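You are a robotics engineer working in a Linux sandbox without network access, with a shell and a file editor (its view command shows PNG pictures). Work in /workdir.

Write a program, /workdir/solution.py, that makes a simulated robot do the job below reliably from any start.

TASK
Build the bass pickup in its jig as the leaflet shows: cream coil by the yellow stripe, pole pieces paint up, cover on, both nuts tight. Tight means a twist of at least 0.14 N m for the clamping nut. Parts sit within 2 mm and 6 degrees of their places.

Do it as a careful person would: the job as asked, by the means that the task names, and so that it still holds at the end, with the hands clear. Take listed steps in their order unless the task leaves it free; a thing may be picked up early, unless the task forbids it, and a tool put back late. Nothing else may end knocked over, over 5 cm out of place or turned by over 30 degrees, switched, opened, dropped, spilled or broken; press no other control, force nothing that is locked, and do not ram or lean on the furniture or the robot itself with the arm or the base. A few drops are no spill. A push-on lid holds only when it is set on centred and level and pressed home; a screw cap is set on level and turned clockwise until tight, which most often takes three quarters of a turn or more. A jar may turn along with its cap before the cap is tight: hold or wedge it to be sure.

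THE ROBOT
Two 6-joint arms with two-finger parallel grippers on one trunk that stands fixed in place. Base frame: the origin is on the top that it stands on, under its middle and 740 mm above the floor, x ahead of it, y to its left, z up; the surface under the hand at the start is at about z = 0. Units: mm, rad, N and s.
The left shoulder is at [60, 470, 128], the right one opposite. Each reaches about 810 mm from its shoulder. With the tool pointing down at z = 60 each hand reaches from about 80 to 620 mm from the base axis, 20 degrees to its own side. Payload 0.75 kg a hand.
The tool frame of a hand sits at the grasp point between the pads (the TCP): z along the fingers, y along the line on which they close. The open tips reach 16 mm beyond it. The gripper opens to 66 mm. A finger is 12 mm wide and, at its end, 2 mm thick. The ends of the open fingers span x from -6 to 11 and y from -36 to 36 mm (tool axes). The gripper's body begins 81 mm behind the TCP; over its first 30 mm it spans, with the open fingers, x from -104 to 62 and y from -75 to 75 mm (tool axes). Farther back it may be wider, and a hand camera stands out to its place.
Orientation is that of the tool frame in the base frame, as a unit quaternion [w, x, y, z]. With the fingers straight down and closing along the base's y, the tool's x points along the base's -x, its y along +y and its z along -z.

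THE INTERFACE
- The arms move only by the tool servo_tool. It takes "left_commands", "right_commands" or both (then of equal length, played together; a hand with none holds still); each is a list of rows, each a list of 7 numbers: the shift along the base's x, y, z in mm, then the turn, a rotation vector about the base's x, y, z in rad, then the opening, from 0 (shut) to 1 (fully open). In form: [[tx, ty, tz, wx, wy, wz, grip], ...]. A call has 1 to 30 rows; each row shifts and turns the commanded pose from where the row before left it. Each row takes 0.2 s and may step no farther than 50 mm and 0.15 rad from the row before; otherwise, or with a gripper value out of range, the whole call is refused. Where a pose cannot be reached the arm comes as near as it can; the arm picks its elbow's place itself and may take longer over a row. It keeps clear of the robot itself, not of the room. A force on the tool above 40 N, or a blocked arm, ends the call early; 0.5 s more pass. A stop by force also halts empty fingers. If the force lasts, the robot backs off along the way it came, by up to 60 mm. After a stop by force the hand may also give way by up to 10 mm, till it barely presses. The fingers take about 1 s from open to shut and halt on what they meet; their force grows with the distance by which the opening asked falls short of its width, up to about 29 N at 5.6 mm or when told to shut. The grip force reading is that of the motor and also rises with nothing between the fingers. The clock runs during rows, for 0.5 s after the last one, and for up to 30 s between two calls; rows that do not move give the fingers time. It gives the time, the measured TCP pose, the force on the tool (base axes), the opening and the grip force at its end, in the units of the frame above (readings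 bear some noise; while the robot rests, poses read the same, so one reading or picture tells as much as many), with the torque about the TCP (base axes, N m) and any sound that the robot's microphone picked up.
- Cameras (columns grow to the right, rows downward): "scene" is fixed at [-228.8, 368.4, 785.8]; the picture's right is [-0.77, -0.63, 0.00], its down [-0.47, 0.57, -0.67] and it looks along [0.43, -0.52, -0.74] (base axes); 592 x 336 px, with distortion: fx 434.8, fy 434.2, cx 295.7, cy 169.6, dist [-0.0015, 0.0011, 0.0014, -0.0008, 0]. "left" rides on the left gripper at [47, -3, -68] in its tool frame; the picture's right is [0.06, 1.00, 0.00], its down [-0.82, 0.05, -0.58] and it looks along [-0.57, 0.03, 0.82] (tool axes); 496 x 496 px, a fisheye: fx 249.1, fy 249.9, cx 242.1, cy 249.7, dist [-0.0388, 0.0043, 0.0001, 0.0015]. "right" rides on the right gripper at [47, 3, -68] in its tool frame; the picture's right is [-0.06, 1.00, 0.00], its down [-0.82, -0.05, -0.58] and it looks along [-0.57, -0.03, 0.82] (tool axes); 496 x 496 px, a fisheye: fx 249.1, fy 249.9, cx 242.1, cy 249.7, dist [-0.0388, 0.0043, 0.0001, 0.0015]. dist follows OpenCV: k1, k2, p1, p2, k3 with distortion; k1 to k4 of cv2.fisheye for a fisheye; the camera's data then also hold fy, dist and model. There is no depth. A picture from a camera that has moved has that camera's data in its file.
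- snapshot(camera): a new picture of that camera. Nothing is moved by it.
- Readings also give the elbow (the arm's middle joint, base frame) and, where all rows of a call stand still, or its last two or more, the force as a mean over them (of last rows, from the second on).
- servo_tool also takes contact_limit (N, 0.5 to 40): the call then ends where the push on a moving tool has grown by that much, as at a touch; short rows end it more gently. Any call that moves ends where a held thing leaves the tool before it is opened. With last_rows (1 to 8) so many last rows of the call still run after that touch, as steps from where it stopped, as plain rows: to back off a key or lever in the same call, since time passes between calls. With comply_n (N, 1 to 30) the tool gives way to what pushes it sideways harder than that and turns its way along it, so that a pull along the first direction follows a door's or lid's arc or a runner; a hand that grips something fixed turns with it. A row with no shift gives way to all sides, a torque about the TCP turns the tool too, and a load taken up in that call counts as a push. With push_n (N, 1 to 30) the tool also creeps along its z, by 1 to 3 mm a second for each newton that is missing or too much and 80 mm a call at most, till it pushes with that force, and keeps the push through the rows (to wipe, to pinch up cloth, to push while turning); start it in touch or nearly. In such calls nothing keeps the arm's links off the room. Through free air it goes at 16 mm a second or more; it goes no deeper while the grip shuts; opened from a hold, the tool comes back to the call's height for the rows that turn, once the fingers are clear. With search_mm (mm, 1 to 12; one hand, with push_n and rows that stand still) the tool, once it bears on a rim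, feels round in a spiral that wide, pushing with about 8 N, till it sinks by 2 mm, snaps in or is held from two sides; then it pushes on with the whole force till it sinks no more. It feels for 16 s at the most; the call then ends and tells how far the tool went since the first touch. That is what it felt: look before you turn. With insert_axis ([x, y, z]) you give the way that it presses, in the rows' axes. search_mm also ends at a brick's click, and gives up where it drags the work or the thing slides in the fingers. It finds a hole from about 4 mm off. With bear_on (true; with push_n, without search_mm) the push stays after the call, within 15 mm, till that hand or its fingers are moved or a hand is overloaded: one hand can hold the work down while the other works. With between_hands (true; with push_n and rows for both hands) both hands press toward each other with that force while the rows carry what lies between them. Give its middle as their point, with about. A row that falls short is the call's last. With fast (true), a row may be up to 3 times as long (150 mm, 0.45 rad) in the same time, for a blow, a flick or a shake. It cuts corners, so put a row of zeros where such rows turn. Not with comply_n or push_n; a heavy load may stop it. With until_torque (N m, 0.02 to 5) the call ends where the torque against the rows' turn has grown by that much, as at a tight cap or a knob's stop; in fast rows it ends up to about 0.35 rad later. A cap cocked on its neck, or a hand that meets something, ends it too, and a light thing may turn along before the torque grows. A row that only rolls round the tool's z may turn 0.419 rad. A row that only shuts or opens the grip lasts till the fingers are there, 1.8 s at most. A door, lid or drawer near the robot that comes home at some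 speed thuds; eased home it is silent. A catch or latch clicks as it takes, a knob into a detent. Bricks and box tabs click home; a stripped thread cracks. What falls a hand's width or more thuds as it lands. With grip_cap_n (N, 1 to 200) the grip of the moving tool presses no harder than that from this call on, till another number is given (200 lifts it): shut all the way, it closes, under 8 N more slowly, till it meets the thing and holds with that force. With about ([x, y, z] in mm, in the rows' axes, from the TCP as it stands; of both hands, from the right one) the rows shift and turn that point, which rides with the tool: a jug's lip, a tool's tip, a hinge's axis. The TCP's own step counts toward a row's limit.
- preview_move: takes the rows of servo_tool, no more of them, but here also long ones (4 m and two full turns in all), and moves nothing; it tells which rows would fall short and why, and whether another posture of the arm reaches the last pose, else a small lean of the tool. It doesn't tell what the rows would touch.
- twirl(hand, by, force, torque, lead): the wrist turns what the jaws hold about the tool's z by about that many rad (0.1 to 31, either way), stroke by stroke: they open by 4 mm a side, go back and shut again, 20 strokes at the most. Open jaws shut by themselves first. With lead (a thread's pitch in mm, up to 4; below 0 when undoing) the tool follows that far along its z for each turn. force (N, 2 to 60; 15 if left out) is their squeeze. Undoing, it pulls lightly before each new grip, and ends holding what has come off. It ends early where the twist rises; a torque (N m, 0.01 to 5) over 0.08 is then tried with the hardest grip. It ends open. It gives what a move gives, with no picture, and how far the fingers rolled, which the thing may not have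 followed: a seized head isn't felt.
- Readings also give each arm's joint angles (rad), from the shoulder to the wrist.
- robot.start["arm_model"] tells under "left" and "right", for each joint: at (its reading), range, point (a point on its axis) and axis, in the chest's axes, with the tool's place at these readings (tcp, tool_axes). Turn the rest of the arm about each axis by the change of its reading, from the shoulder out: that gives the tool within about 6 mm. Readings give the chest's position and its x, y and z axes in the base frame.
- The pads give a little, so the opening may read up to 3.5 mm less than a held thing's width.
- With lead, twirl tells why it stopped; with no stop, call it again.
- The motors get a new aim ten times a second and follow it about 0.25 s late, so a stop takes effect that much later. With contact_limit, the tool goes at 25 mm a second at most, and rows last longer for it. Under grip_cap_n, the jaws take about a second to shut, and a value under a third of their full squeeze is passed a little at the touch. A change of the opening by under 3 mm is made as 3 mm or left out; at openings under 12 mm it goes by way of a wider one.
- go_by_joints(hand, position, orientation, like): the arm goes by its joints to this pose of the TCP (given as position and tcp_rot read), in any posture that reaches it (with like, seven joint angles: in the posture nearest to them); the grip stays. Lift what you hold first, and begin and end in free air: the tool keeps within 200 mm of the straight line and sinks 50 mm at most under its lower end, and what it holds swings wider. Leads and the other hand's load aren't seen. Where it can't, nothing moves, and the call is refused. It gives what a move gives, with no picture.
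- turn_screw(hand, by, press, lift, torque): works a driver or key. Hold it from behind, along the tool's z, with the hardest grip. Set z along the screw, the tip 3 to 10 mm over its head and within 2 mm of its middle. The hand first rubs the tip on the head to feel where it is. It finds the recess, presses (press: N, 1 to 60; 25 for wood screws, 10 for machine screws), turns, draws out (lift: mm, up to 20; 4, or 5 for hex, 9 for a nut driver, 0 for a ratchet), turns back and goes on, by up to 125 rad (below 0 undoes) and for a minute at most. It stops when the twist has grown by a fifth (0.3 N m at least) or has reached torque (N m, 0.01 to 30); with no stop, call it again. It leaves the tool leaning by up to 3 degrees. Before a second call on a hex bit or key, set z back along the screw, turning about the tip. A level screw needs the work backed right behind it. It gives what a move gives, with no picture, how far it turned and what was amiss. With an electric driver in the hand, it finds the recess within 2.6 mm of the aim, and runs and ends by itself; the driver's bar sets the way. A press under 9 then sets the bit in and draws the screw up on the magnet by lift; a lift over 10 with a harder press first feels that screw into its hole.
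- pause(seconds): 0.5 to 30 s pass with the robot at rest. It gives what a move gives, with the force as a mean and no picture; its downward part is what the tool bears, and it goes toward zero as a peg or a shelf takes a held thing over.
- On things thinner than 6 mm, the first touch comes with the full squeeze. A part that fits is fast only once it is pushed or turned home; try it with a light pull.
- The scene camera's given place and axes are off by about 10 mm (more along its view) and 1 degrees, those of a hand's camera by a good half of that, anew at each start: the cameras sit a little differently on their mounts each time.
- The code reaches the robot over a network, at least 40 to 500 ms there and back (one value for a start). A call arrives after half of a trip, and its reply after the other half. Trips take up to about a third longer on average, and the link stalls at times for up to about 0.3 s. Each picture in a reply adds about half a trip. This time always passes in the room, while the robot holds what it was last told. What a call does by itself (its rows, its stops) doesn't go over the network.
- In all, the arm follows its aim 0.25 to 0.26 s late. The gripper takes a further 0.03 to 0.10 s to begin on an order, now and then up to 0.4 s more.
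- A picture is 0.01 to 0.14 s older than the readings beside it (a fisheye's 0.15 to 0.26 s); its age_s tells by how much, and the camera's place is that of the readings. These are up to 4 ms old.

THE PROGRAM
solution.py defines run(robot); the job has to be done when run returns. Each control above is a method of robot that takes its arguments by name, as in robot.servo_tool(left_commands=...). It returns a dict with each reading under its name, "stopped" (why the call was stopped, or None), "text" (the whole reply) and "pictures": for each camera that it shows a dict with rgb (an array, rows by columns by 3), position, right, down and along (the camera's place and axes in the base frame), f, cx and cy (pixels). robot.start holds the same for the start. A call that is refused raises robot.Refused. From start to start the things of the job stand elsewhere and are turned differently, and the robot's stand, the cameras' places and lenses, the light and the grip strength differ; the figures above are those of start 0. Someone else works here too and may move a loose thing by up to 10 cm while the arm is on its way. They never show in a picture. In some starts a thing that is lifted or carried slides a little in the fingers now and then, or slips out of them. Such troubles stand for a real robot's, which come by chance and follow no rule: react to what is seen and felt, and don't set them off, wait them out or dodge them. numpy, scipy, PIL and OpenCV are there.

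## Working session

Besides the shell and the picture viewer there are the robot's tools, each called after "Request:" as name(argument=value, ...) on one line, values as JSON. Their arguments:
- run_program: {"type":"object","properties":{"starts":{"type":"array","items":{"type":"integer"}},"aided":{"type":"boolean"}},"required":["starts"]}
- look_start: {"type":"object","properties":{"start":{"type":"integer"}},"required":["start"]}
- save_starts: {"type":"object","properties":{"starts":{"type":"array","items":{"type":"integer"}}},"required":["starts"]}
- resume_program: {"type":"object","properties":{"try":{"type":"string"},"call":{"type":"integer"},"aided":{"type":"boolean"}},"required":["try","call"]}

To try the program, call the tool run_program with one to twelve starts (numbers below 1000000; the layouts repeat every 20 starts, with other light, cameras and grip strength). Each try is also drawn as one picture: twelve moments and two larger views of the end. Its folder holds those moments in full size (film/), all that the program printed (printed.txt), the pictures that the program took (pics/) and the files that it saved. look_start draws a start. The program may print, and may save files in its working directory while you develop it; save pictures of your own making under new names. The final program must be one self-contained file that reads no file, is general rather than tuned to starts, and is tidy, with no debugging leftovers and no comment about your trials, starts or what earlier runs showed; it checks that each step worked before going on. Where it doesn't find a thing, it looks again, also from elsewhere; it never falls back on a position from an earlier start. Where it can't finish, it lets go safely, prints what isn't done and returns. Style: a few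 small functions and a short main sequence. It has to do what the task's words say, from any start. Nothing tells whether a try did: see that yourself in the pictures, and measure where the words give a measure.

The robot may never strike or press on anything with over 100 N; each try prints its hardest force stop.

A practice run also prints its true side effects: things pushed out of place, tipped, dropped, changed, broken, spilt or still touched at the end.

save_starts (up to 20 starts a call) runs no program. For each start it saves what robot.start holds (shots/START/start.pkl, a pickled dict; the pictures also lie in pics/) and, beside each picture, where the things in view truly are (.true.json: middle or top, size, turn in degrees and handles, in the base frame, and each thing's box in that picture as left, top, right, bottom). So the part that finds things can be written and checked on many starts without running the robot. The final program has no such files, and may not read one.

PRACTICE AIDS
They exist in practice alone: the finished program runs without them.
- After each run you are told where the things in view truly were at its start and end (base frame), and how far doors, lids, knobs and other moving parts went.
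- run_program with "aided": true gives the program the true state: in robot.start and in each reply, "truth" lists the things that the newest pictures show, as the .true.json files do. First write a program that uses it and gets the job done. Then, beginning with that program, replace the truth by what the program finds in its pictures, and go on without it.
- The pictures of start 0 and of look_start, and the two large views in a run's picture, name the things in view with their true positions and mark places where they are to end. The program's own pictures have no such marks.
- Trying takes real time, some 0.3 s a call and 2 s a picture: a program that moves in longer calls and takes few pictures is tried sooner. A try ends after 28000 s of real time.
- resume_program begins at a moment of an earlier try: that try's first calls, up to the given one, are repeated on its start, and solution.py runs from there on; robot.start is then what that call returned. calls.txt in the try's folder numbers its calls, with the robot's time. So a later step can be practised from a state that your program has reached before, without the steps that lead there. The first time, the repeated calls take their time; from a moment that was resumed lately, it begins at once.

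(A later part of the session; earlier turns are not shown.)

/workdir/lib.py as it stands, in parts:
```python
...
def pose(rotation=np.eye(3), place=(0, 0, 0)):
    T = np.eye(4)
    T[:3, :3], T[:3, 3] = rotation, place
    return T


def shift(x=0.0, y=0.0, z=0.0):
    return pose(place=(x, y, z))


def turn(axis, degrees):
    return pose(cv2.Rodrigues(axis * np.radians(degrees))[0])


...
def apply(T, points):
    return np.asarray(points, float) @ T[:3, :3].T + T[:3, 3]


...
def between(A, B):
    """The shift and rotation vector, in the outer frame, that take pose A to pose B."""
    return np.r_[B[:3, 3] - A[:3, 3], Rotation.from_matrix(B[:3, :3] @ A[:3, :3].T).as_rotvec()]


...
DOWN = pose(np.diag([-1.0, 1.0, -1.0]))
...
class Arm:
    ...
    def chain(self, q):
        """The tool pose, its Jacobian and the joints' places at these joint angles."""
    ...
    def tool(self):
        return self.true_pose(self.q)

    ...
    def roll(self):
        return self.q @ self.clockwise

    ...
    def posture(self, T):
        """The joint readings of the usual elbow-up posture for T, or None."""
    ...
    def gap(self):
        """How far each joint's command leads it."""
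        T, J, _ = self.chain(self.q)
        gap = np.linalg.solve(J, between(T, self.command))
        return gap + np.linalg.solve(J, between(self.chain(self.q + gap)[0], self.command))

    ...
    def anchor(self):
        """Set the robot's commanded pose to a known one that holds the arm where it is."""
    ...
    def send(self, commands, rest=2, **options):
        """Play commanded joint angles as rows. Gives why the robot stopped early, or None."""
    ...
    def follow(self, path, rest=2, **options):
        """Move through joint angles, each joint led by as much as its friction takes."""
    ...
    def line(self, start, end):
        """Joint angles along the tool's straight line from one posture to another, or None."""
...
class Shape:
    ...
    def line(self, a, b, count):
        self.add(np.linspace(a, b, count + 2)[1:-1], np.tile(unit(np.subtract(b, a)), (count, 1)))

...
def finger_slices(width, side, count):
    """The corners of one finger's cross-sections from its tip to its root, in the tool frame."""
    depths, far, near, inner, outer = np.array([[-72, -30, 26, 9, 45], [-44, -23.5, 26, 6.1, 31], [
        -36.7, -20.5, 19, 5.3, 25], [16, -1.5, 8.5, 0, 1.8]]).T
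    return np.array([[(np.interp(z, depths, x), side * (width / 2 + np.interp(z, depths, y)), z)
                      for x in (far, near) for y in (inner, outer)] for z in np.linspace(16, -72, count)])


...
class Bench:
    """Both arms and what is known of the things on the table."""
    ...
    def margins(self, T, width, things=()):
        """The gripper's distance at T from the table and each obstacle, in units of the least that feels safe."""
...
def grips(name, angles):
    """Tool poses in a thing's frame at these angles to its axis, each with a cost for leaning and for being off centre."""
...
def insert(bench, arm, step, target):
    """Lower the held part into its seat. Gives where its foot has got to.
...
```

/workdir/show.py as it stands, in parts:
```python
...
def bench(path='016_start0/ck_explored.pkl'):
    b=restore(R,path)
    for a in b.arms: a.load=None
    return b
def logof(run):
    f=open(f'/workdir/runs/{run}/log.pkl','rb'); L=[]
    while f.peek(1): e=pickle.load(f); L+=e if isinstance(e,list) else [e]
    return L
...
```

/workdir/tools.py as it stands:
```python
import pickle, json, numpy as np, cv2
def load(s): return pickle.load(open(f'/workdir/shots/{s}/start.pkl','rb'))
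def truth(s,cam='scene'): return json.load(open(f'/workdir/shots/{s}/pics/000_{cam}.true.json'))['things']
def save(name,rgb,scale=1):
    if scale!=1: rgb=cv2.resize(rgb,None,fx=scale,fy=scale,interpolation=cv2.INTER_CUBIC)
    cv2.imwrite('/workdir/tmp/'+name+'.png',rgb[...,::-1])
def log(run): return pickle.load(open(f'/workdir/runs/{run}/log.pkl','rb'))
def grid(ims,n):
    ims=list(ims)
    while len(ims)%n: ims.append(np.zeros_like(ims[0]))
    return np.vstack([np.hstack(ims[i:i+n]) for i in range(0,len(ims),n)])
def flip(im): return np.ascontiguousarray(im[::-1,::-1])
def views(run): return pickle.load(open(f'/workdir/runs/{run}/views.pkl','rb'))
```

```bash
cd /workdir && cat runs/056_start33/printed.txt; grep -v "^ \[\|   round\|   flat" runs/056_start33/log.txt | cut -c1-210 | awk '/FETCH nut/{p=1} p' | head -90
```

```text
  [96] row 8 (left hand): the held thing left the tool; the commanded pose i
Mishap at 'b2 plate': the arm met something on its way
  [169] row 4 (right hand): the held thing left the tool; the commanded pose 
Mishap at 'b2 plate': the arm met something on its way
Mishap at 'b2 plate': the fingers missed the plate
  [252] row 4 (right hand): the held thing left the tool; the commanded pose 
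Mishap at 'b2 plate': the arm met something on its way
  [920] row 6 (right hand): the held thing left the tool; the commanded pose 
Mishap at 'b2 nut': the arm met something on its way
Mishap at 'b2 nut': the fingers did not get down round the nut
Mishap at 'b2 nut': the fingers did not get down round the nut
Mishap at 'b2 nut': the fingers did not get down round the nut
FETCH nut right 22.2 [ 225.91 -152.37   11.42] [0.95 0.32 0.  ] to [ 330. -320.    0.] lean 45
[156] track nut 0.72 58 [-0.1  0.8 -1.   1.  -0.   0. ]
   filled 0.83
[157] track nut 0.68 50 [-0.4 -0.1  0.1 -0.7 -0.1  0. ]
   filled 0.89
[158] load nut 0.97 36 [-0.9 -0.   2.4 -0.  -0.1  0. ]
  lower -0.6 [1.01 0.23 3.45]
FETCH nut right 0.0 [ 331.16 -319.43   15.  ] [0. 0. 1.] to [207.27 -61.58  38.  ] lean 0
[159] track nut 0.66 44 [-0.9 -0.3  0.2 -0.  -0.  -0. ]
   filled 0.92
[160] track nut 0.69 47 [ 0.4 -0.2  0.4 -0.   0.   0. ]
   filled 0.91
[161] load nut 0.95 38 [-0.9 -0.   1.5  0.   0.2  0. ]
jig  0.85 141 [ 0.5  0.1 -0.1 -0.  -0.1 -0.1]
[162] load nut 0.93 37 [-0.9 -0.   1.4  0.   0.4  0. ]
jig  0.82 138 [ 0.5  0.5 -0.7  0.   0.1 -0. ]
  lined up 4 [ 0.17 -0.  ] 3.58
  dip [-0.   -0.3  -2.93] [-0.4 -1.9  1.7]
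  lower -1.4 [-0.19  0.31  1.25]
  lower -2.5 [-0.1   0.38  0.83]
  stroke 5.4 [207.64 -60.79  71.09] 0.07 21.6 False [-2.7, -4.6, 6.3]
  stroke 10.8 [207.7  -60.74  70.25] 0.08 21.6 False [-2.1, -5.5, 6.3]
  stroke 16.2 [207.62 -60.82  70.39] 0.04 21.6 False [-4.0, -8.6, 1.5]
  stroke 21.6 [207.45 -60.15  69.17] 0.12 21.6 False [-0.1, -4.0, 2.1]
  stroke 27.0 [207.42 -59.86  69.06] 0.06 21.6 False [-1.1, -3.6, 2.9]
[163] seated nut 0.66 44 [-0.2  0.4  0.1 -0.  -0.   0. ]
   off [0.22 0.39 0.12] jig 0.69 113 0.78
checkpoint s12 call 884
STOCK nut~[376,-167,11]
FETCH nut right 43.2 [ 375.94 -166.74   11.2 ] [ 0.7  -0.72  0.  ] to [370.   65.   10.8] lean 45
[168] track nut 0.58 56 [-0.1 -0.1  1.7  1.2 -0.   0. ]
   filled 0.93
[169] track nut 0.52 49 [-0.4 -0.2  0.7 -1.4 -0.1 -0. ]
   filled 0.91
STOP right [ 377.37 -169.04  127.25] stopped in row 6 (right hand): the held thing left the tool; the commanded pose is now the measured one
TROUBLE the arm met something on its way
checkpoint t921 call 921
STOCK nut~[356,-179,10]
[174] seated nut 0.30 21 [-0.  -0.8  0.1  0.1 -0.   0. ]
   off [0.01 0.86 0.07] jig 0.87 177 0.31
[175] seated nut 0.13 9 [ 0.1 -0.1 -1.   0.   0.   0. ]
   off [0.06 0.08 1.  ] jig 0.81 139 0.04
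[176] seated nut 0.17 12 [ 0.2  0.1  0.5 -0.   0.  -0. ]
   off [0.18 0.06 0.51] jig 0.66 106 0.18
STOCK nut~[356,-179,10]
FETCH nut right 47.2 [ 356.14 -179.31   10.12] [ 0.53 -0.81  0.27] to [330.   25.   10.8] lean 36
[181] track nut 0.53 51 [-0.1  0.3  1.1  1.5 -0.  -0. ]
   filled 0.92
[182] track nut 0.54 52 [ 0.  -0.2 -0.   0.5  0.  -0. ]
   filled 0.91
[183] load nut 0.49 32 [-2.8 -0.  -4.2  0.  -0.7 -0. ]
  lower -1.8 [-0.37  0.99  0.36]
  lower -4 [-0.4   1.21  0.3 ]
STOCK nut~[330,39,12]
FETCH nut left 20.7 [330.28  38.73  11.91] [-0.  1.  0.] to [250. 200.   0.] lean 45
[188] track nut 0.73 59 [-0.1 -0.8 -1.1  0.5  0.   0. ]
   filled 0.92
[189] track nut 0.61 43 [-0.4  0.5  0.5  1.8 -0.1  0. ]
   filled 0.92
TROUBLE the fingers did not get down round the nut
checkpoint t1038 call 1038
STOCK nut~[330,38,11]
[194] seated nut 0.36 25 [ 0.1 -0.6  1.8  0.1  0.   0. ]
   off [0.08 0.59 1.77] jig 0.86 182 0.3
[195] seated nut 0.26 18 [-0.1  0.1  0.2 -0.  -0.  -0. ]
   off [0.12 0.09 0.23] jig 0.83 141 0.04
[196] seated nut 0.33 23 [ 0.1 -0.1  1.5  0.   0.  -0. ]
   off [0.1  0.09 1.46] jig 0.73 111 0.17
STOCK nut~[330,39,12]
FETCH nut left 20.7 [330.48  38.73  11.61] [0.02 1.   0.  ] to [370. 200.   0.] lean 45
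[201] track nut 0.58 52 [ 0.  -0.6 -1.2 -0.6 -0.  -0. ]
   filled 0.91
[202] track nut 0.70 61 [ 0.  -0.8  1.2 -1.1  0.   0. ]
   filled 0.8
TROUBLE the fingers did not get down round the nut
checkpoint t1101 call 1101
STOCK nut~[330,38,11]
[207] seated nut 0.31 22 [-0.  -0.6  2.2  0.1 -0.   0. ]
   off [0.03 0.59 2.18] jig 0.88 185 0.3
[208] seated nut 0.26 18 [-0.   0.  -0.5  0.  -0.  -0. ]
   off [0.01 0.01 0.51] jig 0.83 143 0.04
[209] seated nut 0.21 15 [-0.1 -0.1  0.6  0.  -0.   0. ]
   off [0.08 0.13 0.57] jig 0.74 118 0.18
STOCK nut~[330,39,12]
FETCH nut left 30.7 [330.36  38.71  11.62] [0. 1. 0.] to [250. 200.   0.] lean 45
[214] track nut 0.70 57 [-0.1 -1.4 -1.  -1.  -0.  -0. ]
   filled 0.91
[215] track nut 0.62 44 [-0.4  1.  -0.4  2.8 -0.1  0. ]
   filled 0.91
[216] load nut 0.68 30 [ 0.4 -0.   1.2  0.  -0.3  0. ]
```

```bash
cd /workdir && ls runs/056_start33 | head -40; sed -n 1025,1042p runs/056_start33/calls.txt | cut -c1-250; python show.py 056_start33 188,189,202,190,214,215
```

```text
calls.txt
ck_explored.pkl
ck_s0.pkl
ck_s1.pkl
ck_s10.pkl
ck_s11.pkl
ck_s12.pkl
ck_s13.pkl
ck_s2.pkl
ck_s3.pkl
ck_s4.pkl
ck_s5.pkl
ck_s6.pkl
ck_s7.pkl
ck_s8.pkl
ck_s9.pkl
ck_t1038.pkl
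ck_t1101.pkl
ck_t1192.pkl
ck_t170.pkl
ck_t209.pkl
ck_t253.pkl
ck_t921.pkl
ck_t97.pkl
film
film.png
log.pkl
log.txt
pics
printed.txt
solution.py
1025 1820.8 s servo_tool
1026 1822.8 s servo_tool
1027 1827.4 s servo_tool
1028 1828.6 s servo_tool
1029 1829.6 s servo_tool
1030 1829.6 s snapshot
1031 1831.5 s servo_tool
1032 1833.1 s servo_tool
1033 1834.7 s servo_tool
1034 1834.8 s snapshot
1035 1836.5 s servo_tool
1036 1838.0 s servo_tool
1037 1839.6 s servo_tool
1038 1841.2 s servo_tool
1039 1842.4 s servo_tool
1040 1843.4 s servo_tool
1041 1845.6 s servo_tool
1042 1848.8 s servo_tool
```

View /workdir/tmp/s.png

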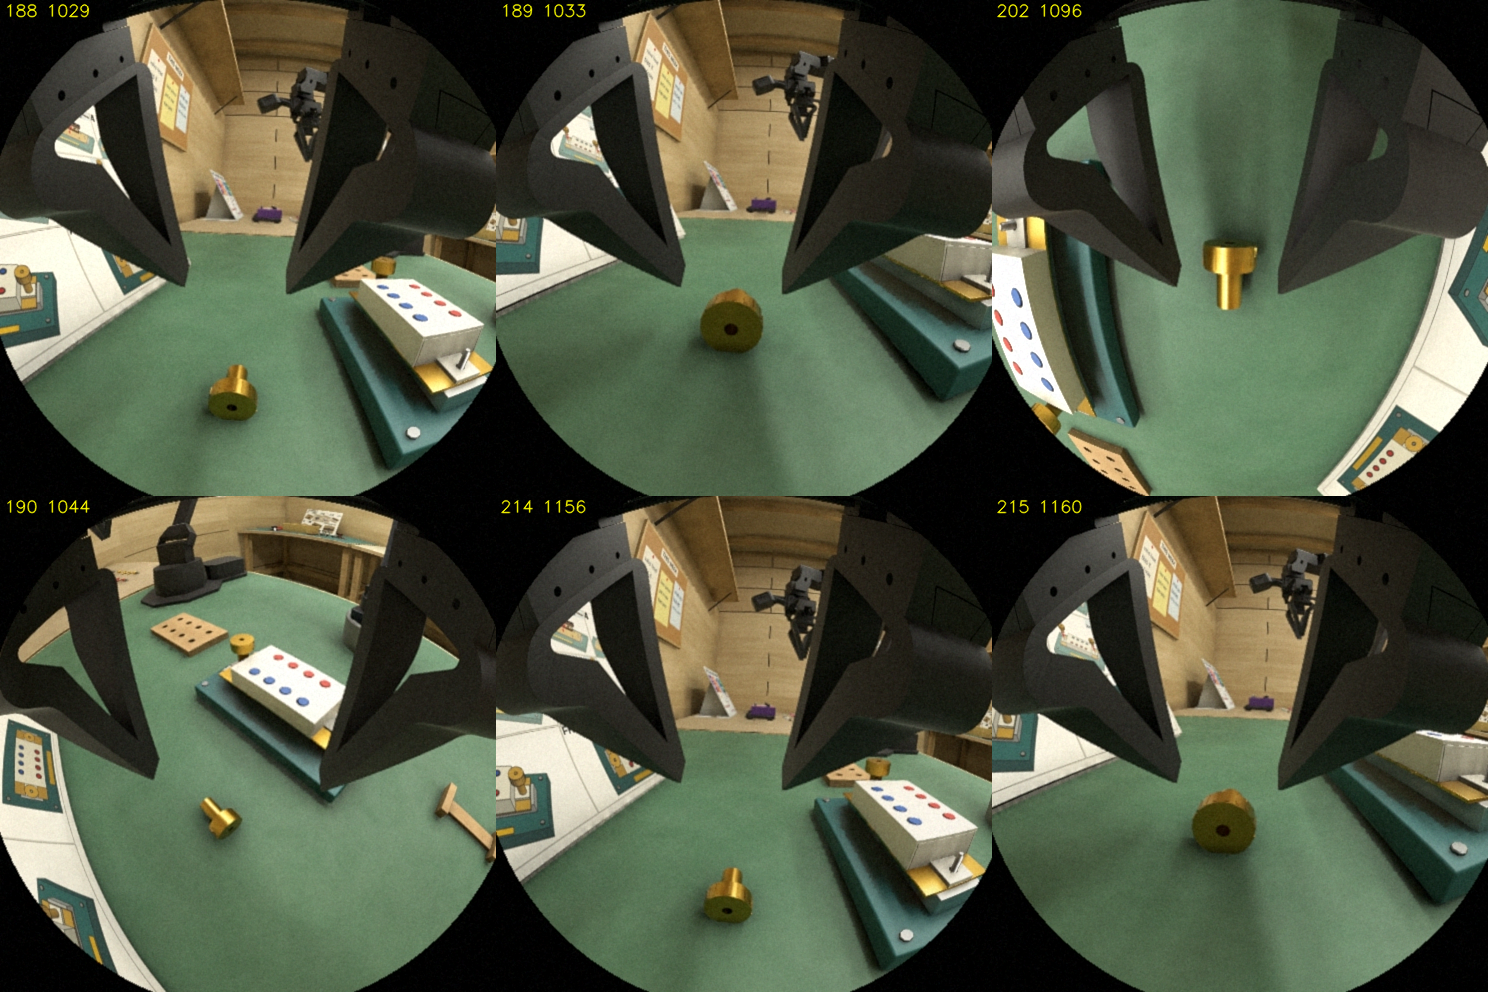

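```bash
cd /workdir && cat > tmp/t1.py <<'E'
import sys; sys.path.insert(0,'/workdir')
from show import *
L=logof('056_start33'); b=bench('056_start33/ck_t1038.pkl')
a=b.arms[0]; print('q at trouble',a.q, a.tool[:3,3], a.reply['left_ft_force'], a.reply['left_ft_torque'], a.width)
nut=[t for t in b.things if t.kind=='nut' and not t.done][0]
print(nut.pose); print(inv(nut.pose)@a.tool)
print(b.margins(a.tool,a.width,[t for t in b.things if t is not nut]))
for c,g in grips('nut',(35,50)): print(g, between(a.tool,nut.pose@g))
print(a.reply['text'])
print(apply(a.tool,finger_slices(a.width,1,2)[0]))
for ck in ('t1101','t1192'):
    b=bench(f'056_start33/ck_{ck}.pkl'); a=b.arms[0]; nut=[t for t in b.things if t.kind=='nut' and not t.done][0]
    print(ck,a.q,a.tool[:3,3],a.reply['left_ft_force']); print(nut.pose)
    for c,g in grips('nut',(35,50)): print(between(a.tool,nut.pose@g))
    print(apply(a.tool,finger_slices(a.width,1,2)[0])[:,2])
E
python tmp/t1.py; grep -v "^ \[\|   round\|   flat" runs/056_start33/log.txt | cut -c1-210 | awk '/\[216\]/{p=1} p' | head -40
```

```text
q at trouble [ 0.77  0.43  1.94  1.27  0.55 -1.89] [330.5   56.53  20.56] [4.4, -3.0, -1.6] [-0.03, -0.02, 0.07] 39.1
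[[  0.    -1.     0.04 330.63]
 [  0.     0.04   1.    23.05]
 [ -1.     0.     0.    12.36]
 [  0.     0.     0.     1.  ]]
[[ 0.7   0.    0.71 -8.08]
 [ 0.   -1.    0.    1.39]
 [ 0.71  0.   -0.7  33.47]
 [ 0.    0.    0.    1.  ]]
[ 1.55  6.36 12.83 13.5   8.73 23.18  4.26  5.32  5.78  8.02  6.67 10.25  9.32  8.22  7.2  10.94 10.15  9.34  8.57  5.95 11.05]
[[-0.71  0.    0.71 -6.36]
 [ 0.    1.    0.    0.  ]
 [-0.71  0.   -0.71 35.61]
 [ 0.    0.    0.    1.  ]] [ 1.47  2.08 -1.71  0.08  2.2   2.24]
[[  0.71  -0.     0.71 -10.61]
 [ -0.    -1.     0.     0.  ]
 [  0.71  -0.    -0.71  31.36]
 [  0.     0.     0.     1.  ]] [ 1.31 -2.17  2.51 -0.01 -0.   -0.  ]
time: 1841.2
left_position: [338.9, 59.5, 18.4]
left_tcp_rot: [0.271, 0.667, 0.644, -0.26]
left_ft_force: [4.4, -3.0, -1.6]
left_mean force: [4.28, -3.86, -1.02]
left_ft_torque: [-0.03, -0.02, 0.07]
left_gripper_width: 39.1
left_finger_force: 0.1
left_joint angles: [0.773, 0.429, 0.0, 1.939, 1.271, 0.546, -1.894]
left_elbow: [188.0, 344.8, 376.1]
right_position: [238.2, -404.9, 219.6]
right_tcp_rot: [0.012, 0.0, 1.0, -0.021]
right_ft_force: [-0.3, 0.6, -0.1]
right_mean force: [-0.26, -0.11, 0.26]
right_ft_torque: [0.0, 0.02, -0.03]
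right_gripper_width: 29.5
right_finger_force: 0.1
right_joint angles: [0.401, -0.571, 0.0, 2.121, -0.049, 1.587, 0.401]
right_elbow: [-43.0, -514.1, 413.0]
left joints allow a turn about the tool's z of: [1.047, -4.887]
chest position: [0.0, 0.1, 128.1]
chest axes: [[1.0, 0.0, 0.0], [0.0, 1.0, 0.0], [0.0, 0.0, 1.0]]
[[349.57  43.6   10.09]
 [351.37  43.53  10.08]
 [349.79  50.75   3.1 ]
 [351.59  50.69   3.09]]
t1101 [0.78 0.42 1.97 1.4  0.52 1.15] [329.89  55.54  21.57] [3.1, -1.4, -1.1]
[[  0.    -1.    -0.01 331.57]
 [  0.    -0.01   1.    23.74]
 [ -1.    -0.     0.    11.57]
 [  0.     0.     0.     1.  ]]
[ 1.34  3.8  -3.6   0.03  0.    0.01]
[ 1.38 -0.45  0.64  0.02 -2.24 -2.19]
[ 9.4   9.39 16.64 16.63]
t1192 [0.96 0.12 2.12 0.04 0.89 0.4 ] [245.53 196.74  36.79] [3.7, -4.4, -0.9]
[[  0.87   0.5    0.   246.57]
 [ -0.5    0.87  -0.   200.77]
 [ -0.     0.     1.     0.84]
 [  0.     0.     0.     1.  ]]
[-4.47  7.2  -0.35 -0.38 -0.69  0.  ]
[-8.14  9.32 -4.59 -1.02  0.61  2.9 ]
[20.49 20.46 20.56 20.53]
[216] load nut 0.68 30 [ 0.4 -0.   1.2  0.  -0.3  0. ]
  lower 0.2 [-1.14  0.28  1.32]
  lower -4 [-1.06  0.29  1.32]
FETCH nut left 0.1 [248.14 198.96  15.  ] [0. 0. 1.] to [207.03  64.42  38.  ] lean 0
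[217] track nut 0.90 60 [-2.5  0.3  0.3  0.   0.  -0. ]
   filled 0.94
[218] track nut 0.72 50 [ 0.2  0.5  0.5  0.   0.  -0. ]
   filled 0.91
TROUBLE the fingers did not get down round the nut
checkpoint t1192 call 1192
STOCK nut[246,200,16]
STOCK nut[246,200,15]
[237] seated nut 0.33 23 [ 0.1 -0.8  2.1  0.1  0.  -0. ]
   off [0.12 0.82 2.07] jig 0.83 172 0.3
[238] seated nut 0.21 15 [ 0.1 -0.   0.   0.   0.   0. ]
   off [0.15 0.02 0.02] jig 0.82 145 0.04
[239] seated nut 0.27 19 [ 0.3  0.   1.4 -0.   0.  -0. ]
   off [0.29 0.02 1.37] jig 0.66 105 0.18
FETCH nut left 0.1 [245.51 200.21  15.08] [ 0. -0.  1.] to [207.03  64.42  38.  ] lean 0
[240] track nut 0.88 59 [-0.1  0.5  0.3 -0.   0.  -0. ]
   filled 0.92
[241] track nut 0.78 54 [-0.3  0.6  0.5 -0.   0.   0. ]
   filled 0.89
[242] load nut 0.93 40 [-0.4 -0.   1.1  0.   0.4  0. ]
jig  0.81 147 [ 0.4  0.1  0.   0.  -0.   0. ]
[243] load nut 0.91 39 [-0.4  0.   1.2 -0.   0.2  0. ]
jig  0.85 134 [ 0.4  0.3 -0.4  0.  -0.  -0. ]
  lined up 1 [0.05 0.26] 3.1
  dip [-0.4   1.01 -3.83] [-3.8  8.7 -0.9]
  lower -2.3 [-0.17 -0.52  1.56]
  stroke 5.4 [207.81  64.65  68.94] 0.05 21.6 False [2.8, -6.8, 7.3]
  stroke 10.8 [208.17  64.05  73.23] 0.04 21.6 False [-0.7, 2.4, 11.9]
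  stroke 16.2 [205.01  66.28  66.43] 0.0 21.6 False [-0.5, 1.5, 9.3]
  stroke 21.6 [207.2   64.48  69.1 ] 0.02 21.6 False [-0.4, 3.3, 8.4]
  stroke 27.0 [207.24  64.26  68.53] 0.02 21.6 False [0.4, -0.2, 11.2]
[244] seated nut 0.85 58 [-0.1 -0.5  1.5  0.  -0.   0. ]
   off [0.11 0.5  1.51] jig 0.77 103 0.91
checkpoint s13 call 1368
  stroke 5.4 [208.04  63.69  69.46] 0.11 21.6 False [-2.1, 6.0, 5.8]
STOP left [207.38  64.02  67.93] stopped in row 3 (left hand): the torque grew by the amount asked; the commanded pose is now the measured one
```

```bash
cd /workdir && cat > tmp/t1.py <<'E'
import sys; sys.path.insert(0,'/workdir')
from show import *
import glob
for ck in 'explored t97 t170 s0 s5 s11 s12 t921 t1038 t1101 t1192 s13'.split():
    b=bench(f'056_start33/ck_{ck}.pkl')
    print(ck,np.degrees(b.arms[0].slack-SLACK).ravel(),np.degrees(b.arms[1].slack-SLACK).ravel())
print()
for f in sorted(glob.glob('runs/05[36]*/ck_s13.pkl')):
    b=bench(f[5:]); print(f[5:17],np.degrees(b.arms[0].slack-SLACK).ravel(),np.degrees(b.arms[1].slack-SLACK).ravel())
E
python tmp/t1.py
```

```text
explored [0. 0. 0. 0. 0. 0. 0. 0. 0. 0. 0. 0.] [0. 0. 0. 0. 0. 0. 0. 0. 0. 0. 0. 0.]
t97 [ 0.01  0.04  0.   -0.03  0.09  0.03  0.01 -0.21  0.07  0.03  0.05  0.02] [0. 0. 0. 0. 0. 0. 0. 0. 0. 0. 0. 0.]
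t170 [ 0.    0.04 -0.08 -0.04  0.04  0.03  0.   -0.08  0.02  0.03  0.04  0.05] [-0.04 -0.02 -0.01  0.    0.19 -0.15 -0.05  0.2   0.19  0.5   0.08 -0.02]
s0 [ 0.01  0.01 -0.07 -0.02 -0.62 -0.44  0.02  0.21  0.55  0.32  0.04 -0.03] [-0.01 -0.03 -0.14 -0.13 -0.05 -0.13  0.1   0.46  0.21  0.2   0.01  0.11]
s5 [-0.55 -0.87 -0.07  0.09 -0.41 -1.62  0.02 -0.7   1.02  0.97  0.63 -0.29] [-0.09  0.04 -0.1  -0.02 -0.03 -0.09  0.02 -0.22  0.25  0.04  0.04  0.05]
s11 [-0.33 -0.92  0.46  0.27 -0.61 -1.32 -0.11 -0.9   1.12  0.79  0.05 -0.47] [-0.21 -0.05 -0.14 -0.    0.13 -0.21  0.11 -0.12  0.01  0.25 -0.05  0.12]
s12 [-0.33 -0.92  0.46  0.27 -0.61 -1.32 -0.11 -0.9   1.12  0.79  0.05 -0.47] [-0.16  0.05 -0.16 -0.02 -0.07 -0.15  0.08 -0.16  0.35  0.08 -0.01  0.12]
t921 [-0.33 -0.92  0.46  0.27 -0.61 -1.32 -0.11 -0.9   1.12  0.79  0.05 -0.47] [-0.12  0.02  0.02 -0.24  0.13 -0.17  0.11 -0.21  0.26  0.06 -0.11  0.08]
t1038 [-0.37 -0.84  0.5   0.53 -0.43 -1.48 -0.15 -0.98  0.88  1.11  0.6  -0.73] [-0.17 -0.07 -0.07 -0.23  0.02 -0.27  0.1  -0.2   0.27  0.13 -0.07 -0.01]
t1101 [-0.36 -0.85  0.14 -0.33 -0.36 -1.13  0.17 -1.02  0.59  0.76  0.32  0.13] [-0.17 -0.07 -0.07 -0.23  0.02 -0.27  0.1  -0.2   0.27  0.13 -0.07 -0.01]
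t1192 [-0.17 -1.09  0.43 -0.23 -0.33 -1.07 -0.01 -1.38  1.1   0.86  0.29 -0.02] [-0.17 -0.07 -0.07 -0.23  0.02 -0.27  0.1  -0.2   0.27  0.13 -0.07 -0.01]
s13 [-0.18 -0.64 -0.48 -0.53  0.15 -0.71  0.32 -0.47  0.37  0.47  1.28  0.16] [-0.17 -0.07 -0.07 -0.23  0.02 -0.27  0.1  -0.2   0.27  0.13 -0.07 -0.01]

053_start0/c [-0.07 -0.15 -0.05 -0.02 -0.05 -0.1   0.09 -0.21  0.19  0.11  0.05  0.08] [-0.07 -0.13  0.05 -0.14  0.11 -0.07  0.06 -0.07  0.11  0.24 -0.16  0.21]
053_start10/ [-0.16 -0.07 -0.09  0.   -0.05 -0.28 -0.02 -0.12  0.08  0.2  -0.04 -0.08] [-0.    0.07 -0.02 -0.02 -0.01  0.03  0.01 -0.13  0.15  0.08 -0.02  0.07]
053_start13/ [-0.01  0.01 -0.06 -0.11  0.07 -0.1   0.06 -0.32  0.24  0.09  0.02  0.13] [-0.02  0.01 -0.2  -0.22  0.03 -0.18  0.09 -0.27  0.38  0.11  0.11  0.19]
053_start17/ [-0.09 -0.07  0.15  0.05  0.   -0.14  0.1  -0.13  0.09 -0.   -0.04 -0.1 ] [-0.01 -0.12 -0.01 -0.31  0.16  0.    0.07 -0.28  0.18  0.04  0.14  0.16]
053_start19/ [-0.13 -0.   -0.    0.02  0.01 -0.13  0.12  0.05  0.1   0.14  0.03  0.1 ] [-0.07 -0.18  0.05  0.01  0.13  0.27  0.05 -0.16  0.09 -0.23  0.02  0.14]
053_start21/ [-0.15 -0.02 -0.   -0.05  0.06 -0.29  0.16  0.04  0.22  0.13 -0.    0.18] [-0.01  0.06  0.03 -0.07 -0.03 -0.03  0.12  0.75  0.4   0.24 -0.01  0.12]
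053_start24/ [-0.17 -0.02 -0.08 -0.15  0.09  0.    0.1   0.03  0.15  0.11 -0.05  0.09] [ 0.02 -0.24  0.06 -0.22  0.04  0.    0.25 -0.2   0.44  0.01  0.23 -0.1 ]
053_start25/ [-0.09 -0.25 -0.1   0.1  -0.09 -0.11 -0.01 -0.18  0.24  0.08  0.07 -0.11] [-0.08 -0.15 -0.07 -0.01  0.03 -0.11  0.11 -0.14  0.16  0.06  0.05 -0.03]
053_start3/c [-0.1  -0.19 -0.   -0.07  0.03 -0.06  0.05 -0.07  0.22  0.02  0.01  0.18] [-0.03 -0.   -0.03 -0.2   0.07 -0.17  0.06 -0.09  0.25  0.22 -0.05 -0.  ]
053_start41/ [-0.1  -0.14 -0.05  0.    0.08 -0.16  0.12  0.08 -0.    0.05 -0.07  0.06] [-0.04 -0.28  0.33 -0.18 -0.04 -0.14  0.07 -0.06  0.33  0.07 -0.33  0.09]
053_start5/c [-0.02 -0.24 -0.13  0.02  0.03 -0.08  0.08 -0.11  0.05  0.11  0.08 -0.05] [-0.13 -0.01  0.02 -0.06  0.05  0.    0.14  0.09  0.1   0.11  0.11  0.12]
056_start28/ [-0.07 -0.03 -0.07 -0.04  0.04 -0.15  0.06 -0.06  0.2   0.09 -0.01  0.11] [-0.04  0.07 -0.06  0.14  0.09  0.06  0.09 -0.18 -0.01 -0.05  0.1   0.1 ]
056_start31/ [-0.07  0.11 -0.07 -0.04 -0.04 -0.15  0.04 -0.13  0.12 -0.03  0.08  0.23] [-0.11 -0.05 -0.3  -0.06  0.37  0.08  0.08  0.04 -0.12  0.05  0.08  0.1 ]
056_start32/ [-0.09  0.13  0.03 -0.09 -0.02 -0.15  0.05 -0.21  0.09  0.04  0.02  0.14] [ 0.04 -0.11  0.09 -0.19  0.15  0.04  0.03 -0.13  0.24 -0.03 -0.06  0.12]
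056_start33/ [-0.18 -0.64 -0.48 -0.53  0.15 -0.71  0.32 -0.47  0.37  0.47  1.28  0.16] [-0.17 -0.07 -0.07 -0.23  0.02 -0.27  0.1  -0.2   0.27  0.13 -0.07 -0.01]
056_start35/ [-0.14 -0.07 -0.22 -0.06 -0.    0.07  0.14  0.01  0.18 -0.03 -0.03  0.05] [-0.   -0.1  -0.33 -0.07  0.14  0.29  0.25 -0.   -0.1   0.19 -0.    0.25]
056_start37/ [-0.16  0.03 -0.12 -0.09  0.07  0.01  0.1  -0.15  0.15  0.16  0.14  0.  ] [-0.   -0.2   0.05  0.45  0.05 -0.11  0.26 -0.29  0.01  0.13  0.22 -0.47]
056_start39/ [-0.04  0.03 -0.06 -0.04  0.16 -0.1   0.08 -0.03  0.    0.18 -0.07 -0.05] [-0.1  -0.08  0.08  0.19 -0.01 -0.16  0.05 -0.21  0.1   0.19 -0.   -0.25]
056_start43/ [-0.02 -0.03 -0.19  0.11  0.14 -0.04 -0.06 -0.11  0.14  0.13 -0.07  0.03] [-0.01  0.02  0.   -0.05  0.01 -0.16  0.08 -0.18  0.08  0.14 -0.04  0.18]
056_start44/ [-0.25  0.06 -0.16 -0.08  0.03 -0.18  0.07  0.13 -0.04  0.12 -0.11  0.01] [-0.08 -0.26 -0.16 -0.39  0.19  0.12  0.06 -0.06  0.19 -0.04  0.09  0.13]
056_start46/ [-0.09 -0.12  0.11  0.04 -0.09 -0.12  0.18 -0.14  0.14  0.13 -0.2   0.2 ] [-0.14  0.13 -0.18  0.01  0.09 -0.12  0.04 -0.18  0.07  0.08  0.1   0.18]
056_start49/ [-0.1  -0.25 -0.08 -0.04  0.01 -0.15  0.09 -0.13  0.29  0.12 -0.06  0.1 ] [-0.13 -0.13 -0.02 -0.14 -0.2  -0.08  0.17 -0.1   0.24  0.13  0.13  0.3 ]
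056_start50/ [ 0.05 -0.2  -0.   -0.13 -0.25  0.06  0.1  -0.11  0.19  0.16  0.08  0.25] [-0.16  0.11 -0.28  0.07  0.05 -0.18  0.01 -0.03  0.18  0.21  0.2   0.18]
```

```bash
cd /workdir && grep -v "^ \[\|   round\|   flat" runs/056_start33/log.txt | cut -c1-210 | sed -n 1,75p; grep -n -v "servo_tool\|snapshot" runs/056_start33/calls.txt | head -20; cat > tmp/t1.py <<'E'
import sys; sys.path.insert(0,'/workdir')
from show import *
import glob
for ck in 'explored t97 t170 t209 t253 s0 s1 s2 s3 s5 s11 s12 t1038 t1101 t1192 s13'.split():
    b=bench(f'056_start33/ck_{ck}.pkl'); a=b.arms[0]
    d=between(a.chain(a.q)[0],a.command)
    print(ck,np.degrees(a.gap()),d[:3],np.degrees(d[3:]),a.tool[:3,3])
E
python tmp/t1.py
```

```text
STOCK plate[177,236,15] cover[352,226,10] cream[384,67,6] black[274,339,6] red[259,-299,10] red[120,-149,10] red[134,-331,10] red[-1,-73,10] blue[229,-418,10] blue[26,-182,10] blue[-7,-247,10] blue[199,-188,14]
checkpoint explored call 81
FETCH plate left 0.3 [176.79 235.65  15.  ] [0. 0. 1.] to [207.15   1.42  28.  ] lean 0
[24] track plate 0.93 148 [-0.9 -0.4 -0.3  0.1 -0.   0.2]
   filled 0.92
[25] track plate 0.88 141 [-0.8 -0.1  0.3  0.  -0.   0. ]
   filled 0.88
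[26] load plate 0.86 129 [-0.3 -0.5 -0.  -0.1  0.  -0.1]
jig  0.89 109 [ 0.1  0.8 -0.2  0.  -0.  -0.2]
STOP left [288.26   0.6   73.43] stopped in row 8 (left hand): the held thing left the tool; the commanded pose is now the measured one
TROUBLE the arm met something on its way
checkpoint t97 call 97
STOCK cover[352,226,10] black[274,339,6] red[259,-299,10] red[120,-149,10] red[134,-331,10] red[-1,-73,10] blue[229,-418,10] blue[26,-182,10] blue[-7,-247,10] blue[199,-188,14] nut~[225,-153,11] nut~[375,-168,1
[31] seated plate 0.23 31 [-0.3  0.1 -0.8  0.2 -0.2  0.6]
   off [1.   0.43 1.21] jig 1.0 270 
[32] seated plate 0.29 44 [-0.1 -0.1  0.7  1.1  0.5  0.2]
   off [0.35 0.24 2.42] jig 0.86 263 
[33] seated plate 0.29 42 [-0.1 -0.1  0.7 -1.3  0.3 -0.2]
   off [0.34 0.22 2.56] jig 0.88 269 
STOCK cover[352,226,10] black[274,339,6] red[259,-299,10] red[120,-149,10] red[134,-331,10] red[-1,-73,10] blue[229,-418,10] blue[26,-182,10] blue[-7,-247,10] blue[199,-188,14] nut~[225,-153,11] nut~[375,-168,1
DRAG plate [288.45   4.98   1.14] [-0.01 -0.    1.  ]
STOCK cover[352,226,10] black[274,339,6] red[259,-299,10] red[120,-149,10] red[134,-331,10] red[-1,-73,10] blue[229,-418,10] blue[26,-182,10] blue[-7,-247,10] blue[199,-188,14] nut~[225,-153,11] nut~[375,-168,1
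FETCH plate right 17.5 [312.37  -6.84   1.39] [ 0.01 -0.    1.  ] to [207.15   1.42  28.  ] lean 15
[42] track plate 0.84 134 [ 0.5  2.3 -0.3 -0.2 -0.  -0.2]
   filled 0.84
[43] track plate 0.85 136 [ 0.2  0.2  0.2 -0.1 -0.1  0. ]
   filled 0.85
STOP right [316.83  -8.05  75.24] stopped in row 4 (right hand): the held thing left the tool; the commanded pose is now the measured one
TROUBLE the arm met something on its way
checkpoint t170 call 170
STOCK cover[352,226,10] black[274,339,6] red[259,-299,10] red[120,-149,10] red[134,-331,10] red[-1,-73,10] blue[229,-418,10] blue[26,-182,10] blue[-7,-247,10] blue[199,-188,14] nut~[225,-153,11] nut~[375,-168,1
[48] seated plate 0.24 32 [ 0.1 -0.  -1.1  0.  -0.2 -0.1]
   off [0.24 0.05 1.18] jig 0.98 264 
[49] seated plate 0.26 35 [-0.1  0.1  1.   0.9 -0.1 -0.1]
   off [0.17 0.16 2.23] jig 0.82 247 
[50] seated plate 0.32 46 [ 0.  -0.3  0.7 -1.2  0.5 -0.6]
   off [0.81 0.63 2.45] jig 0.88 268 
FETCH plate left 17.5 [316.59  -8.2    1.05] [-0.03  0.01  1.  ] to [207.15   1.42  28.  ] lean 15
[51] track plate 0.86 138 [-0.9  2.2  0.2 -0.1 -0.  -0. ]
   filled 0.86
[52] track plate 0.78 125 [-0.4 -0.2  0.2 -0.1 -0.1  0.1]
   filled 0.78
TROUBLE the fingers missed the plate
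checkpoint t209 call 209
STOCK cover[352,226,10] black[274,339,6] red[259,-299,10] red[120,-149,10] red[134,-331,10] red[-1,-73,10] blue[229,-418,10] blue[26,-182,10] blue[-7,-247,10] blue[199,-188,14] nut~[225,-153,11] nut~[375,-168,1
[57] seated plate 0.24 30 [ 0.1  0.  -1.  -0.   0.2 -0.1]
   off [0.31 0.08 1.12] jig 0.98 262 
[58] seated plate 0.28 42 [-0.2  0.   1.5  0.6  0.3  0.2]
   off [0.36 0.12 2.37] jig 0.86 259 
[59] seated plate 0.27 39 [ 0.  -0.2  1.6 -0.8 -0.1  0.1]
   off [0.18 0.26 2.7 ] jig 0.86 262 
FETCH plate right 17.5 [342.09 -11.73   1.12] [-0.02  0.01  1.  ] to [207.15   1.42  28.  ] lean 15
[60] track plate 0.89 143 [ 0.7  0.8  0.3  0.1  0.  -0.1]
   filled 0.89
[61] track plate 0.85 136 [ 0.2 -0.1 -0.3  0.2  0.  -0.1]
   filled 0.85
STOP right [340.58 -10.88  80.54] stopped in row 4 (right hand): the held thing left the tool; the commanded pose is now the measured one
TROUBLE the arm met something on its way
checkpoint t253 call 253
STOCK cover[352,226,10] black[274,339,6] red[259,-299,10] red[120,-149,10] red[134,-331,10] red[-1,-73,10] blue[229,-418,10] blue[26,-182,10] blue[-7,-247,10] blue[199,-188,14] nut~[225,-153,11] nut~[375,-168,1
STOCK plate[346,-12,0] cover[352,226,10] cream[383,67,6] black[274,338,6] red[258,-299,10] red[134,-331,10] red[120,-150,10] red~[-4,-73,5] blue[229,-418,10] blue[-7,-246,10] blue[26,-182,10] blue[199,-189,14] 
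[80] seated plate 0.29 36 [ 0.2  0.1 -1.1  0.1 -0.1  0. ]
   off [0.22 0.08 1.23] jig 0.98 262 
[81] seated plate 0.28 34 [-0.3  0.1  0.1  1.5  0.3  0.6]
   off [0.95 0.46 2.16] jig 0.81 244 
[82] seated plate 0.26 38 [-0.1 -0.2  1.2 -1.1 -0.   0.1]
   off [0.23 0.28 2.57] jig 0.84 255 
FETCH plate right 18.8 [346.16 -11.54   0.09] [ 0. -0.  1.] to [207.15   1.42  28.  ] lean 15
[83] track plate 0.89 142 [ 1.  -0.1  1.2  0.2  0.   0.3]
   filled 0.89
[84] track plate 0.85 135 [-0.8  0.3  0.2  0.2  0.  -0.1]
   filled 0.84
[85] load plate 0.87 132 [-0.1 -0.7 -0.   0.1 -0.   0.1]
jig  0.94 142 [-0.  -0.  -0.2 -0.  -0.   0.1]
[86] load plate 0.82 124 [-0.1 -0.2 -0.  -0.3 -0.   0. ]
1:1 0.8 s go_by_joints
3:3 3.5 s go_by_joints
97:97 182.2 s go_by_joints
170:170 302.3 s go_by_joints
253:253 457.3 s go_by_joints
921:921 1614.2 s go_by_joints
1399:1399 2510.5 s go_by_joints
1426:1426 2550.6 s go_by_joints
explored [ 0.06 -1.73  0.01 -0.06 -0.19  0.05] [-0.78  0.24 10.25] [-0.9  -1.68 -0.03] [351.06 300.16 171.01]
t97 [-0.03 -1.56 -0.35  0.06 -0.27  0.01] [ 1.76 -3.38 16.2 ] [-1.98 -0.92  0.05] [287.72   1.43  73.66]
t170 [-0.14 -0.97  0.03 -0.12  0.24 -0.42] [-2.01  1.77  3.  ] [-0.14 -0.71 -0.28] [230.75 399.04 222.13]
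t209 [-0.6   0.39  0.51  0.26 -0.03 -1.01] [ 2.72  5.37 -6.48] [ 0.67  0.35 -0.25] [315.19 -14.72  21.19]
t253 [-0.31 -1.19 -0.97 -0.13  0.25 -0.65] [0.9  1.19 9.06] [-0.58 -1.83 -0.34] [228.98 398.73 218.62]
s0 [-0.42 -1.33 -1.4  -0.23  0.49 -0.93] [ 1.59  1.72 11.77] [-0.61 -2.2  -0.51] [228.31 398.31 215.93]
s1 [-0.05 -3.43  0.02  0.4  -0.27 -0.46] [ 0.01 -3.23 29.6 ] [-3.65 -0.67 -0.3 ] [191.45  -1.32  78.26]
s2 [-0.14 -3.47  0.21  0.42 -0.52 -0.85] [ 0.9  -2.82 29.58] [-3.69 -0.95 -0.6 ] [225.01  -2.39  80.89]
s3 [-0.53 -0.25 -1.13 -0.17 -0.15 -0.36] [4.46 0.75 6.87] [-0.39 -1.49  0.17] [230.3  399.74 218.57]
s5 [-0.53 -0.25 -1.13 -0.17 -0.15 -0.36] [4.46 0.75 6.87] [-0.39 -1.49  0.17] [230.3  399.74 218.57]
s11 [-0.23 -3.18 -0.52  0.26  0.01 -0.59] [ 2.29 -3.62 30.39] [-3.6  -0.88 -0.31] [205.78  -1.17  82.44]
s12 [-0.14 -0.73 -1.04 -0.26  0.39 -0.35] [1.44 0.89 7.84] [-0.27 -1.38 -0.21] [227.74 399.62 215.37]
t1038 [-0.31 -1.71  0.49  0.66  0.96 -0.85] [-0.65 -0.04 13.32] [-1.45 -0.5  -0.48] [330.5   56.53  20.56]
t1101 [ 0.09 -1.76 -0.11 -2.82  0.01  2.67] [ 0.29 -0.07 12.31] [-0.03 -0.78 -0.28] [329.89  55.54  21.57]
t1192 [-0.01 -2.34  0.35 -0.12  0.24 -0.52] [ 0.5  -0.11 12.14] [-1.38 -1.11 -0.59] [245.53 196.74  36.79]
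s13 [-0.04 -2.25 -1.54  0.41  1.76 -0.78] [-0.23 -2.38 24.91] [-2.04 -0.35 -0.62] [207.81  63.62 102.31]
```

```bash
cd /workdir && cat > tmp/t1.py <<'E'
import sys; sys.path.insert(0,'/workdir')
from show import *
b=bench(f'056_start33/ck_t97.pkl'); a=b.arms[0]; print(a.reply['text']); print(a.command)
print(np.roll(Rotation.from_matrix(a.command[:3,:3]).as_quat(),1).tolist())
L=logof('056_start33')
for i in range(24,34): print(i,L[i]['hand'],L[i]['tag'],L[i]['q'])
E
python tmp/t1.py; sed -n 94,135p runs/056_start33/calls.txt | tr '\n' ';'; ls runs/056_start33/pics | head; ls -a runs/056_start33
```

```text
time: 182.2
left_position: [291.2, -1.9, 71.3]
left_tcp_rot: [0.003, 0.713, 0.701, -0.009]
left_ft_force: [-3.2, 8.2, -2.8]
left_ft_torque: [-0.24, -0.07, 0.01]
left_gripper_width: 0.0
left_finger_force: 11.5
left_joint angles: [1.11, 0.651, 0.0, 1.121, 0.016, 1.36, -0.482]
left_elbow: [162.1, 264.8, 331.0]
right_position: [235.5, -408.3, 218.0]
right_tcp_rot: [0.017, 0.002, 1.0, -0.022]
right_ft_force: [1.4, 0.6, 0.3]
right_ft_torque: [0.04, -0.01, 0.01]
right_gripper_width: 65.9
right_finger_force: 0.1
right_joint angles: [0.396, -0.588, 0.0, 2.136, -0.054, 1.58, 0.4]
right_elbow: [-47.9, -515.1, 411.1]
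chest position: [0.0, 0.1, 128.1]
chest axes: [[1.0, 0.0, 0.0], [0.0, 1.0, 0.0], [0.0, 0.0, 1.0]]
[[  0.02   1.     0.01 292.9 ]
 [  1.    -0.02  -0.05  -5.2 ]
 [ -0.05   0.01  -1.    87.5 ]
 [  0.     0.     0.     1.  ]]
[0.021124589935577726, 0.7126101416329208, 0.7010677791217721, -0.015636713824461173]
24 left 83 [ 1.1  -0.16  2.29  0.02  0.99 -0.5 ]
25 left 86 [ 1.1  -0.07  2.36  0.02  0.83 -0.49]
26 left 94 [ 1.42  0.48  1.41  0.01  1.24 -0.17]
27 left 102 [ 1.11  0.43  1.32  0.01  1.19 -1.43]
28 left 105 [ 1.11  0.43  1.32  0.01  1.2  -0.04]
29 left 108 [1.11 0.43 1.31 0.02 1.2  1.36]
30 left 111 [1.11 0.43 1.31 0.02 1.19 2.75]
31 left 114 [1.26 0.53 1.32 0.02 1.27 1.23]
32 left 117 [1.26 0.53 1.32 0.01 1.27 2.28]
33 left 120 [1.26 0.53 1.32 0.02 1.27 0.18]
94 178.4 s servo_tool;95 178.5 s snapshot;96 181.4 s servo_tool;97 182.2 s go_by_joints;98 183.2 s servo_tool;99 184.2 s servo_tool;100 185.9 s servo_tool;101 188.6 s servo_tool;102 189.8 s servo_tool;103 189.8 s snapshot;104 193.1 s servo_tool;105 194.3 s servo_tool;106 194.3 s snapshot;107 197.4 s servo_tool;108 198.6 s servo_tool;109 198.6 s snapshot;110 201.7 s servo_tool;111 202.9 s servo_tool;112 202.9 s snapshot;113 208.3 s servo_tool;114 209.5 s servo_tool;115 209.5 s snapshot;116 212.4 s servo_tool;117 213.6 s servo_tool;118 213.7 s snapshot;119 217.9 s servo_tool;120 219.1 s servo_tool;121 219.2 s snapshot;122 223.8 s servo_tool;123 224.9 s servo_tool;124 225.0 s snapshot;125 228.2 s servo_tool;126 229.4 s servo_tool;127 229.5 s snapshot;128 232.6 s servo_tool;129 233.7 s servo_tool;130 233.8 s snapshot;131 237.0 s servo_tool;132 238.2 s servo_tool;133 238.3 s snapshot;134 243.7 s servo_tool;135 245.5 s servo_tool;000_left.json
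000_left.png
000_right.json
000_right.png
000_scene.json
000_scene.png
010_left.json
010_left.png
014_left.json
014_left.png
.
..
calls.txt
ck_explored.pkl
ck_s0.pkl
ck_s1.pkl
ck_s10.pkl
ck_s11.pkl
ck_s12.pkl
ck_s13.pkl
ck_s2.pkl
ck_s3.pkl
ck_s4.pkl
ck_s5.pkl
ck_s6.pkl
ck_s7.pkl
ck_s8.pkl
ck_s9.pkl
ck_t1038.pkl
ck_t1101.pkl
ck_t1192.pkl
ck_t170.pkl
ck_t209.pkl
ck_t253.pkl
ck_t921.pkl
ck_t97.pkl
film
film.png
log.pkl
log.txt
pics
printed.txt
solution.py
```

```bash
cd /workdir && cat > solution.py <<'E'
import sys; sys.path.insert(0,'/workdir')
import harness, lib
from lib import *
def run(robot):
    b=Bench(robot); a=b.arms[0]
    for arm in b.arms: arm.anchor()
    def probe(T):
        q=a.posture(T); a.follow(a.line(a.q,q),rest=2); out=[]
        for s in (1,-1,1,-1):
            a.send([q+s*0.05],rest=2); a.send([q],rest=4); out.append(a.gap())
        return np.degrees(np.mean(out,0))
    T0=shift(290,100,200)@turn(Z,88)@DOWN
    print('first',probe(T0))
    rng=np.random.default_rng(0)
    for k in range(8):
        T=shift(290+rng.uniform(-30,30),100+rng.uniform(-30,30),200)@turn(Z,88+rng.uniform(-40,40))@turn(X,rng.uniform(-10,10))@DOWN
        q=a.posture(T); a.follow(a.line(a.q,q),rest=1); a.anchor()
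        print(k,np.round(np.roll(Rotation.from_matrix(a.command[:3,:3]).as_quat(),1),4).tolist(),probe(T0))
E
```

```text
(no output)
```

Request:
run_program(starts=[33])

```text
start 33: the program crashed; ended at 52 s after 33 calls; force stops 0; side effects: none; picture: runs/057_start33/film.png
truly, at the start (base frame, mm): pickup baseplate middle [183.0, 235.0, 18.0], turned -90.0 degrees; pickup coil middle [390.0, 66.0, 6.0], turned 93.0 degrees; pole piece middle [6.0, -75.0, 10.0], turned -115.0 degrees; pole piece middle [139.0, -332.0, 10.0], turned 70.0 degrees; pole piece middle [126.0, -151.0, 10.0], turned 142.0 degrees; pole piece middle [263.0, -301.0, 10.0], turned -73.0 degrees; pickup coil middle [280.0, 338.0, 6.0], turned -108.0 degrees; pole piece middle [-2.0, -248.0, 10.0], turned 15.0 degrees; pole piece middle [234.0, -422.0, 10.0], turned -104.0 degrees; pole piece middle [204.0, -190.0, 14.0], turned -90.0 degrees; pole piece middle [31.0, -183.0, 10.0], turned -94.0 degrees; pickup cover middle [358.0, 225.0, 10.0], turned -86.0 degrees; clamping nut middle [231.0, -155.0, 11.0], turned -161.0 degrees; clamping nut middle [381.0, -170.0, 11.0], turned 134.0 degrees; leaflet middle [553.0, -35.0, 133.0], turned -95.0 degrees
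truly, at the end (base frame, mm): pickup baseplate middle [183.0, 235.0, 18.0], turned -90.0 degrees; pickup coil middle [390.0, 66.0, 6.0], turned 93.0 degrees; pole piece middle [6.0, -75.0, 10.0], turned -115.0 degrees; pole piece middle [139.0, -332.0, 10.0], turned 70.0 degrees; pole piece middle [126.0, -151.0, 10.0], turned 142.0 degrees; pole piece middle [263.0, -301.0, 10.0], turned -73.0 degrees; pickup coil middle [280.0, 338.0, 6.0], turned -108.0 degrees; pole piece middle [-2.0, -248.0, 10.0], turned 15.0 degrees; pole piece middle [234.0, -422.0, 10.0], turned -104.0 degrees; pole piece middle [204.0, -190.0, 14.0], turned -90.0 degrees; pole piece middle [31.0, -183.0, 10.0], turned -94.0 degrees; pickup cover middle [358.0, 225.0, 10.0], turned -86.0 degrees; clamping nut middle [231.0, -155.0, 11.0], turned -161.0 degrees; clamping nut middle [381.0, -170.0, 11.0], turned 134.0 degrees; leaflet middle [553.0, -35.0, 133.0], turned -95.0 degrees
first [ 0.11 -1.02 -0.58  0.02  0.1   0.12]
0 [0.0368, -0.4308, 0.8969, -0.0926] [-0.04 -1.24 -0.14  0.05 -0.15 -0.17]
1 [0.0325, 0.7437, -0.6677, -0.0095] [-0.01 -1.25 -0.31  0.1   0.02 -0.05]
Traceback (most recent call last):
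  File "solution.py", line 17, in run
    q=a.posture(T); a.follow(a.line(a.q,q),rest=1); a.anchor()
                             ~~~~~~^^^^^^^
  File "/workdir/lib.py", line 274, in line
    a, b = self.true_pose(start)[:3, 3], self.true_pose(end)[:3, 3]
                                         ~~~~~~~~~~~~~~^^^^^
  File "/workdir/lib.py", line 135, in true_pose
    sag = np.eye(6)[1] * errors[6] * (self.reach(q) - 450) / 200
                                      ~~~~~~~~~~^^^
  File "/workdir/lib.py", line 131, in reach
    return np.linalg.norm(self.chain(q)[2][4, :2] - self.points[0, :2])
                          ~~~~~~~~~~^^^
  File "/workdir/lib.py", line 122, in chain
    for axis, point, angle in zip(self.axes, self.points, q - self.zero):
                                                          ~~^~~~~~~~~~~
TypeError: unsupported operand type(s) for -: 'NoneType' and 'float'
```

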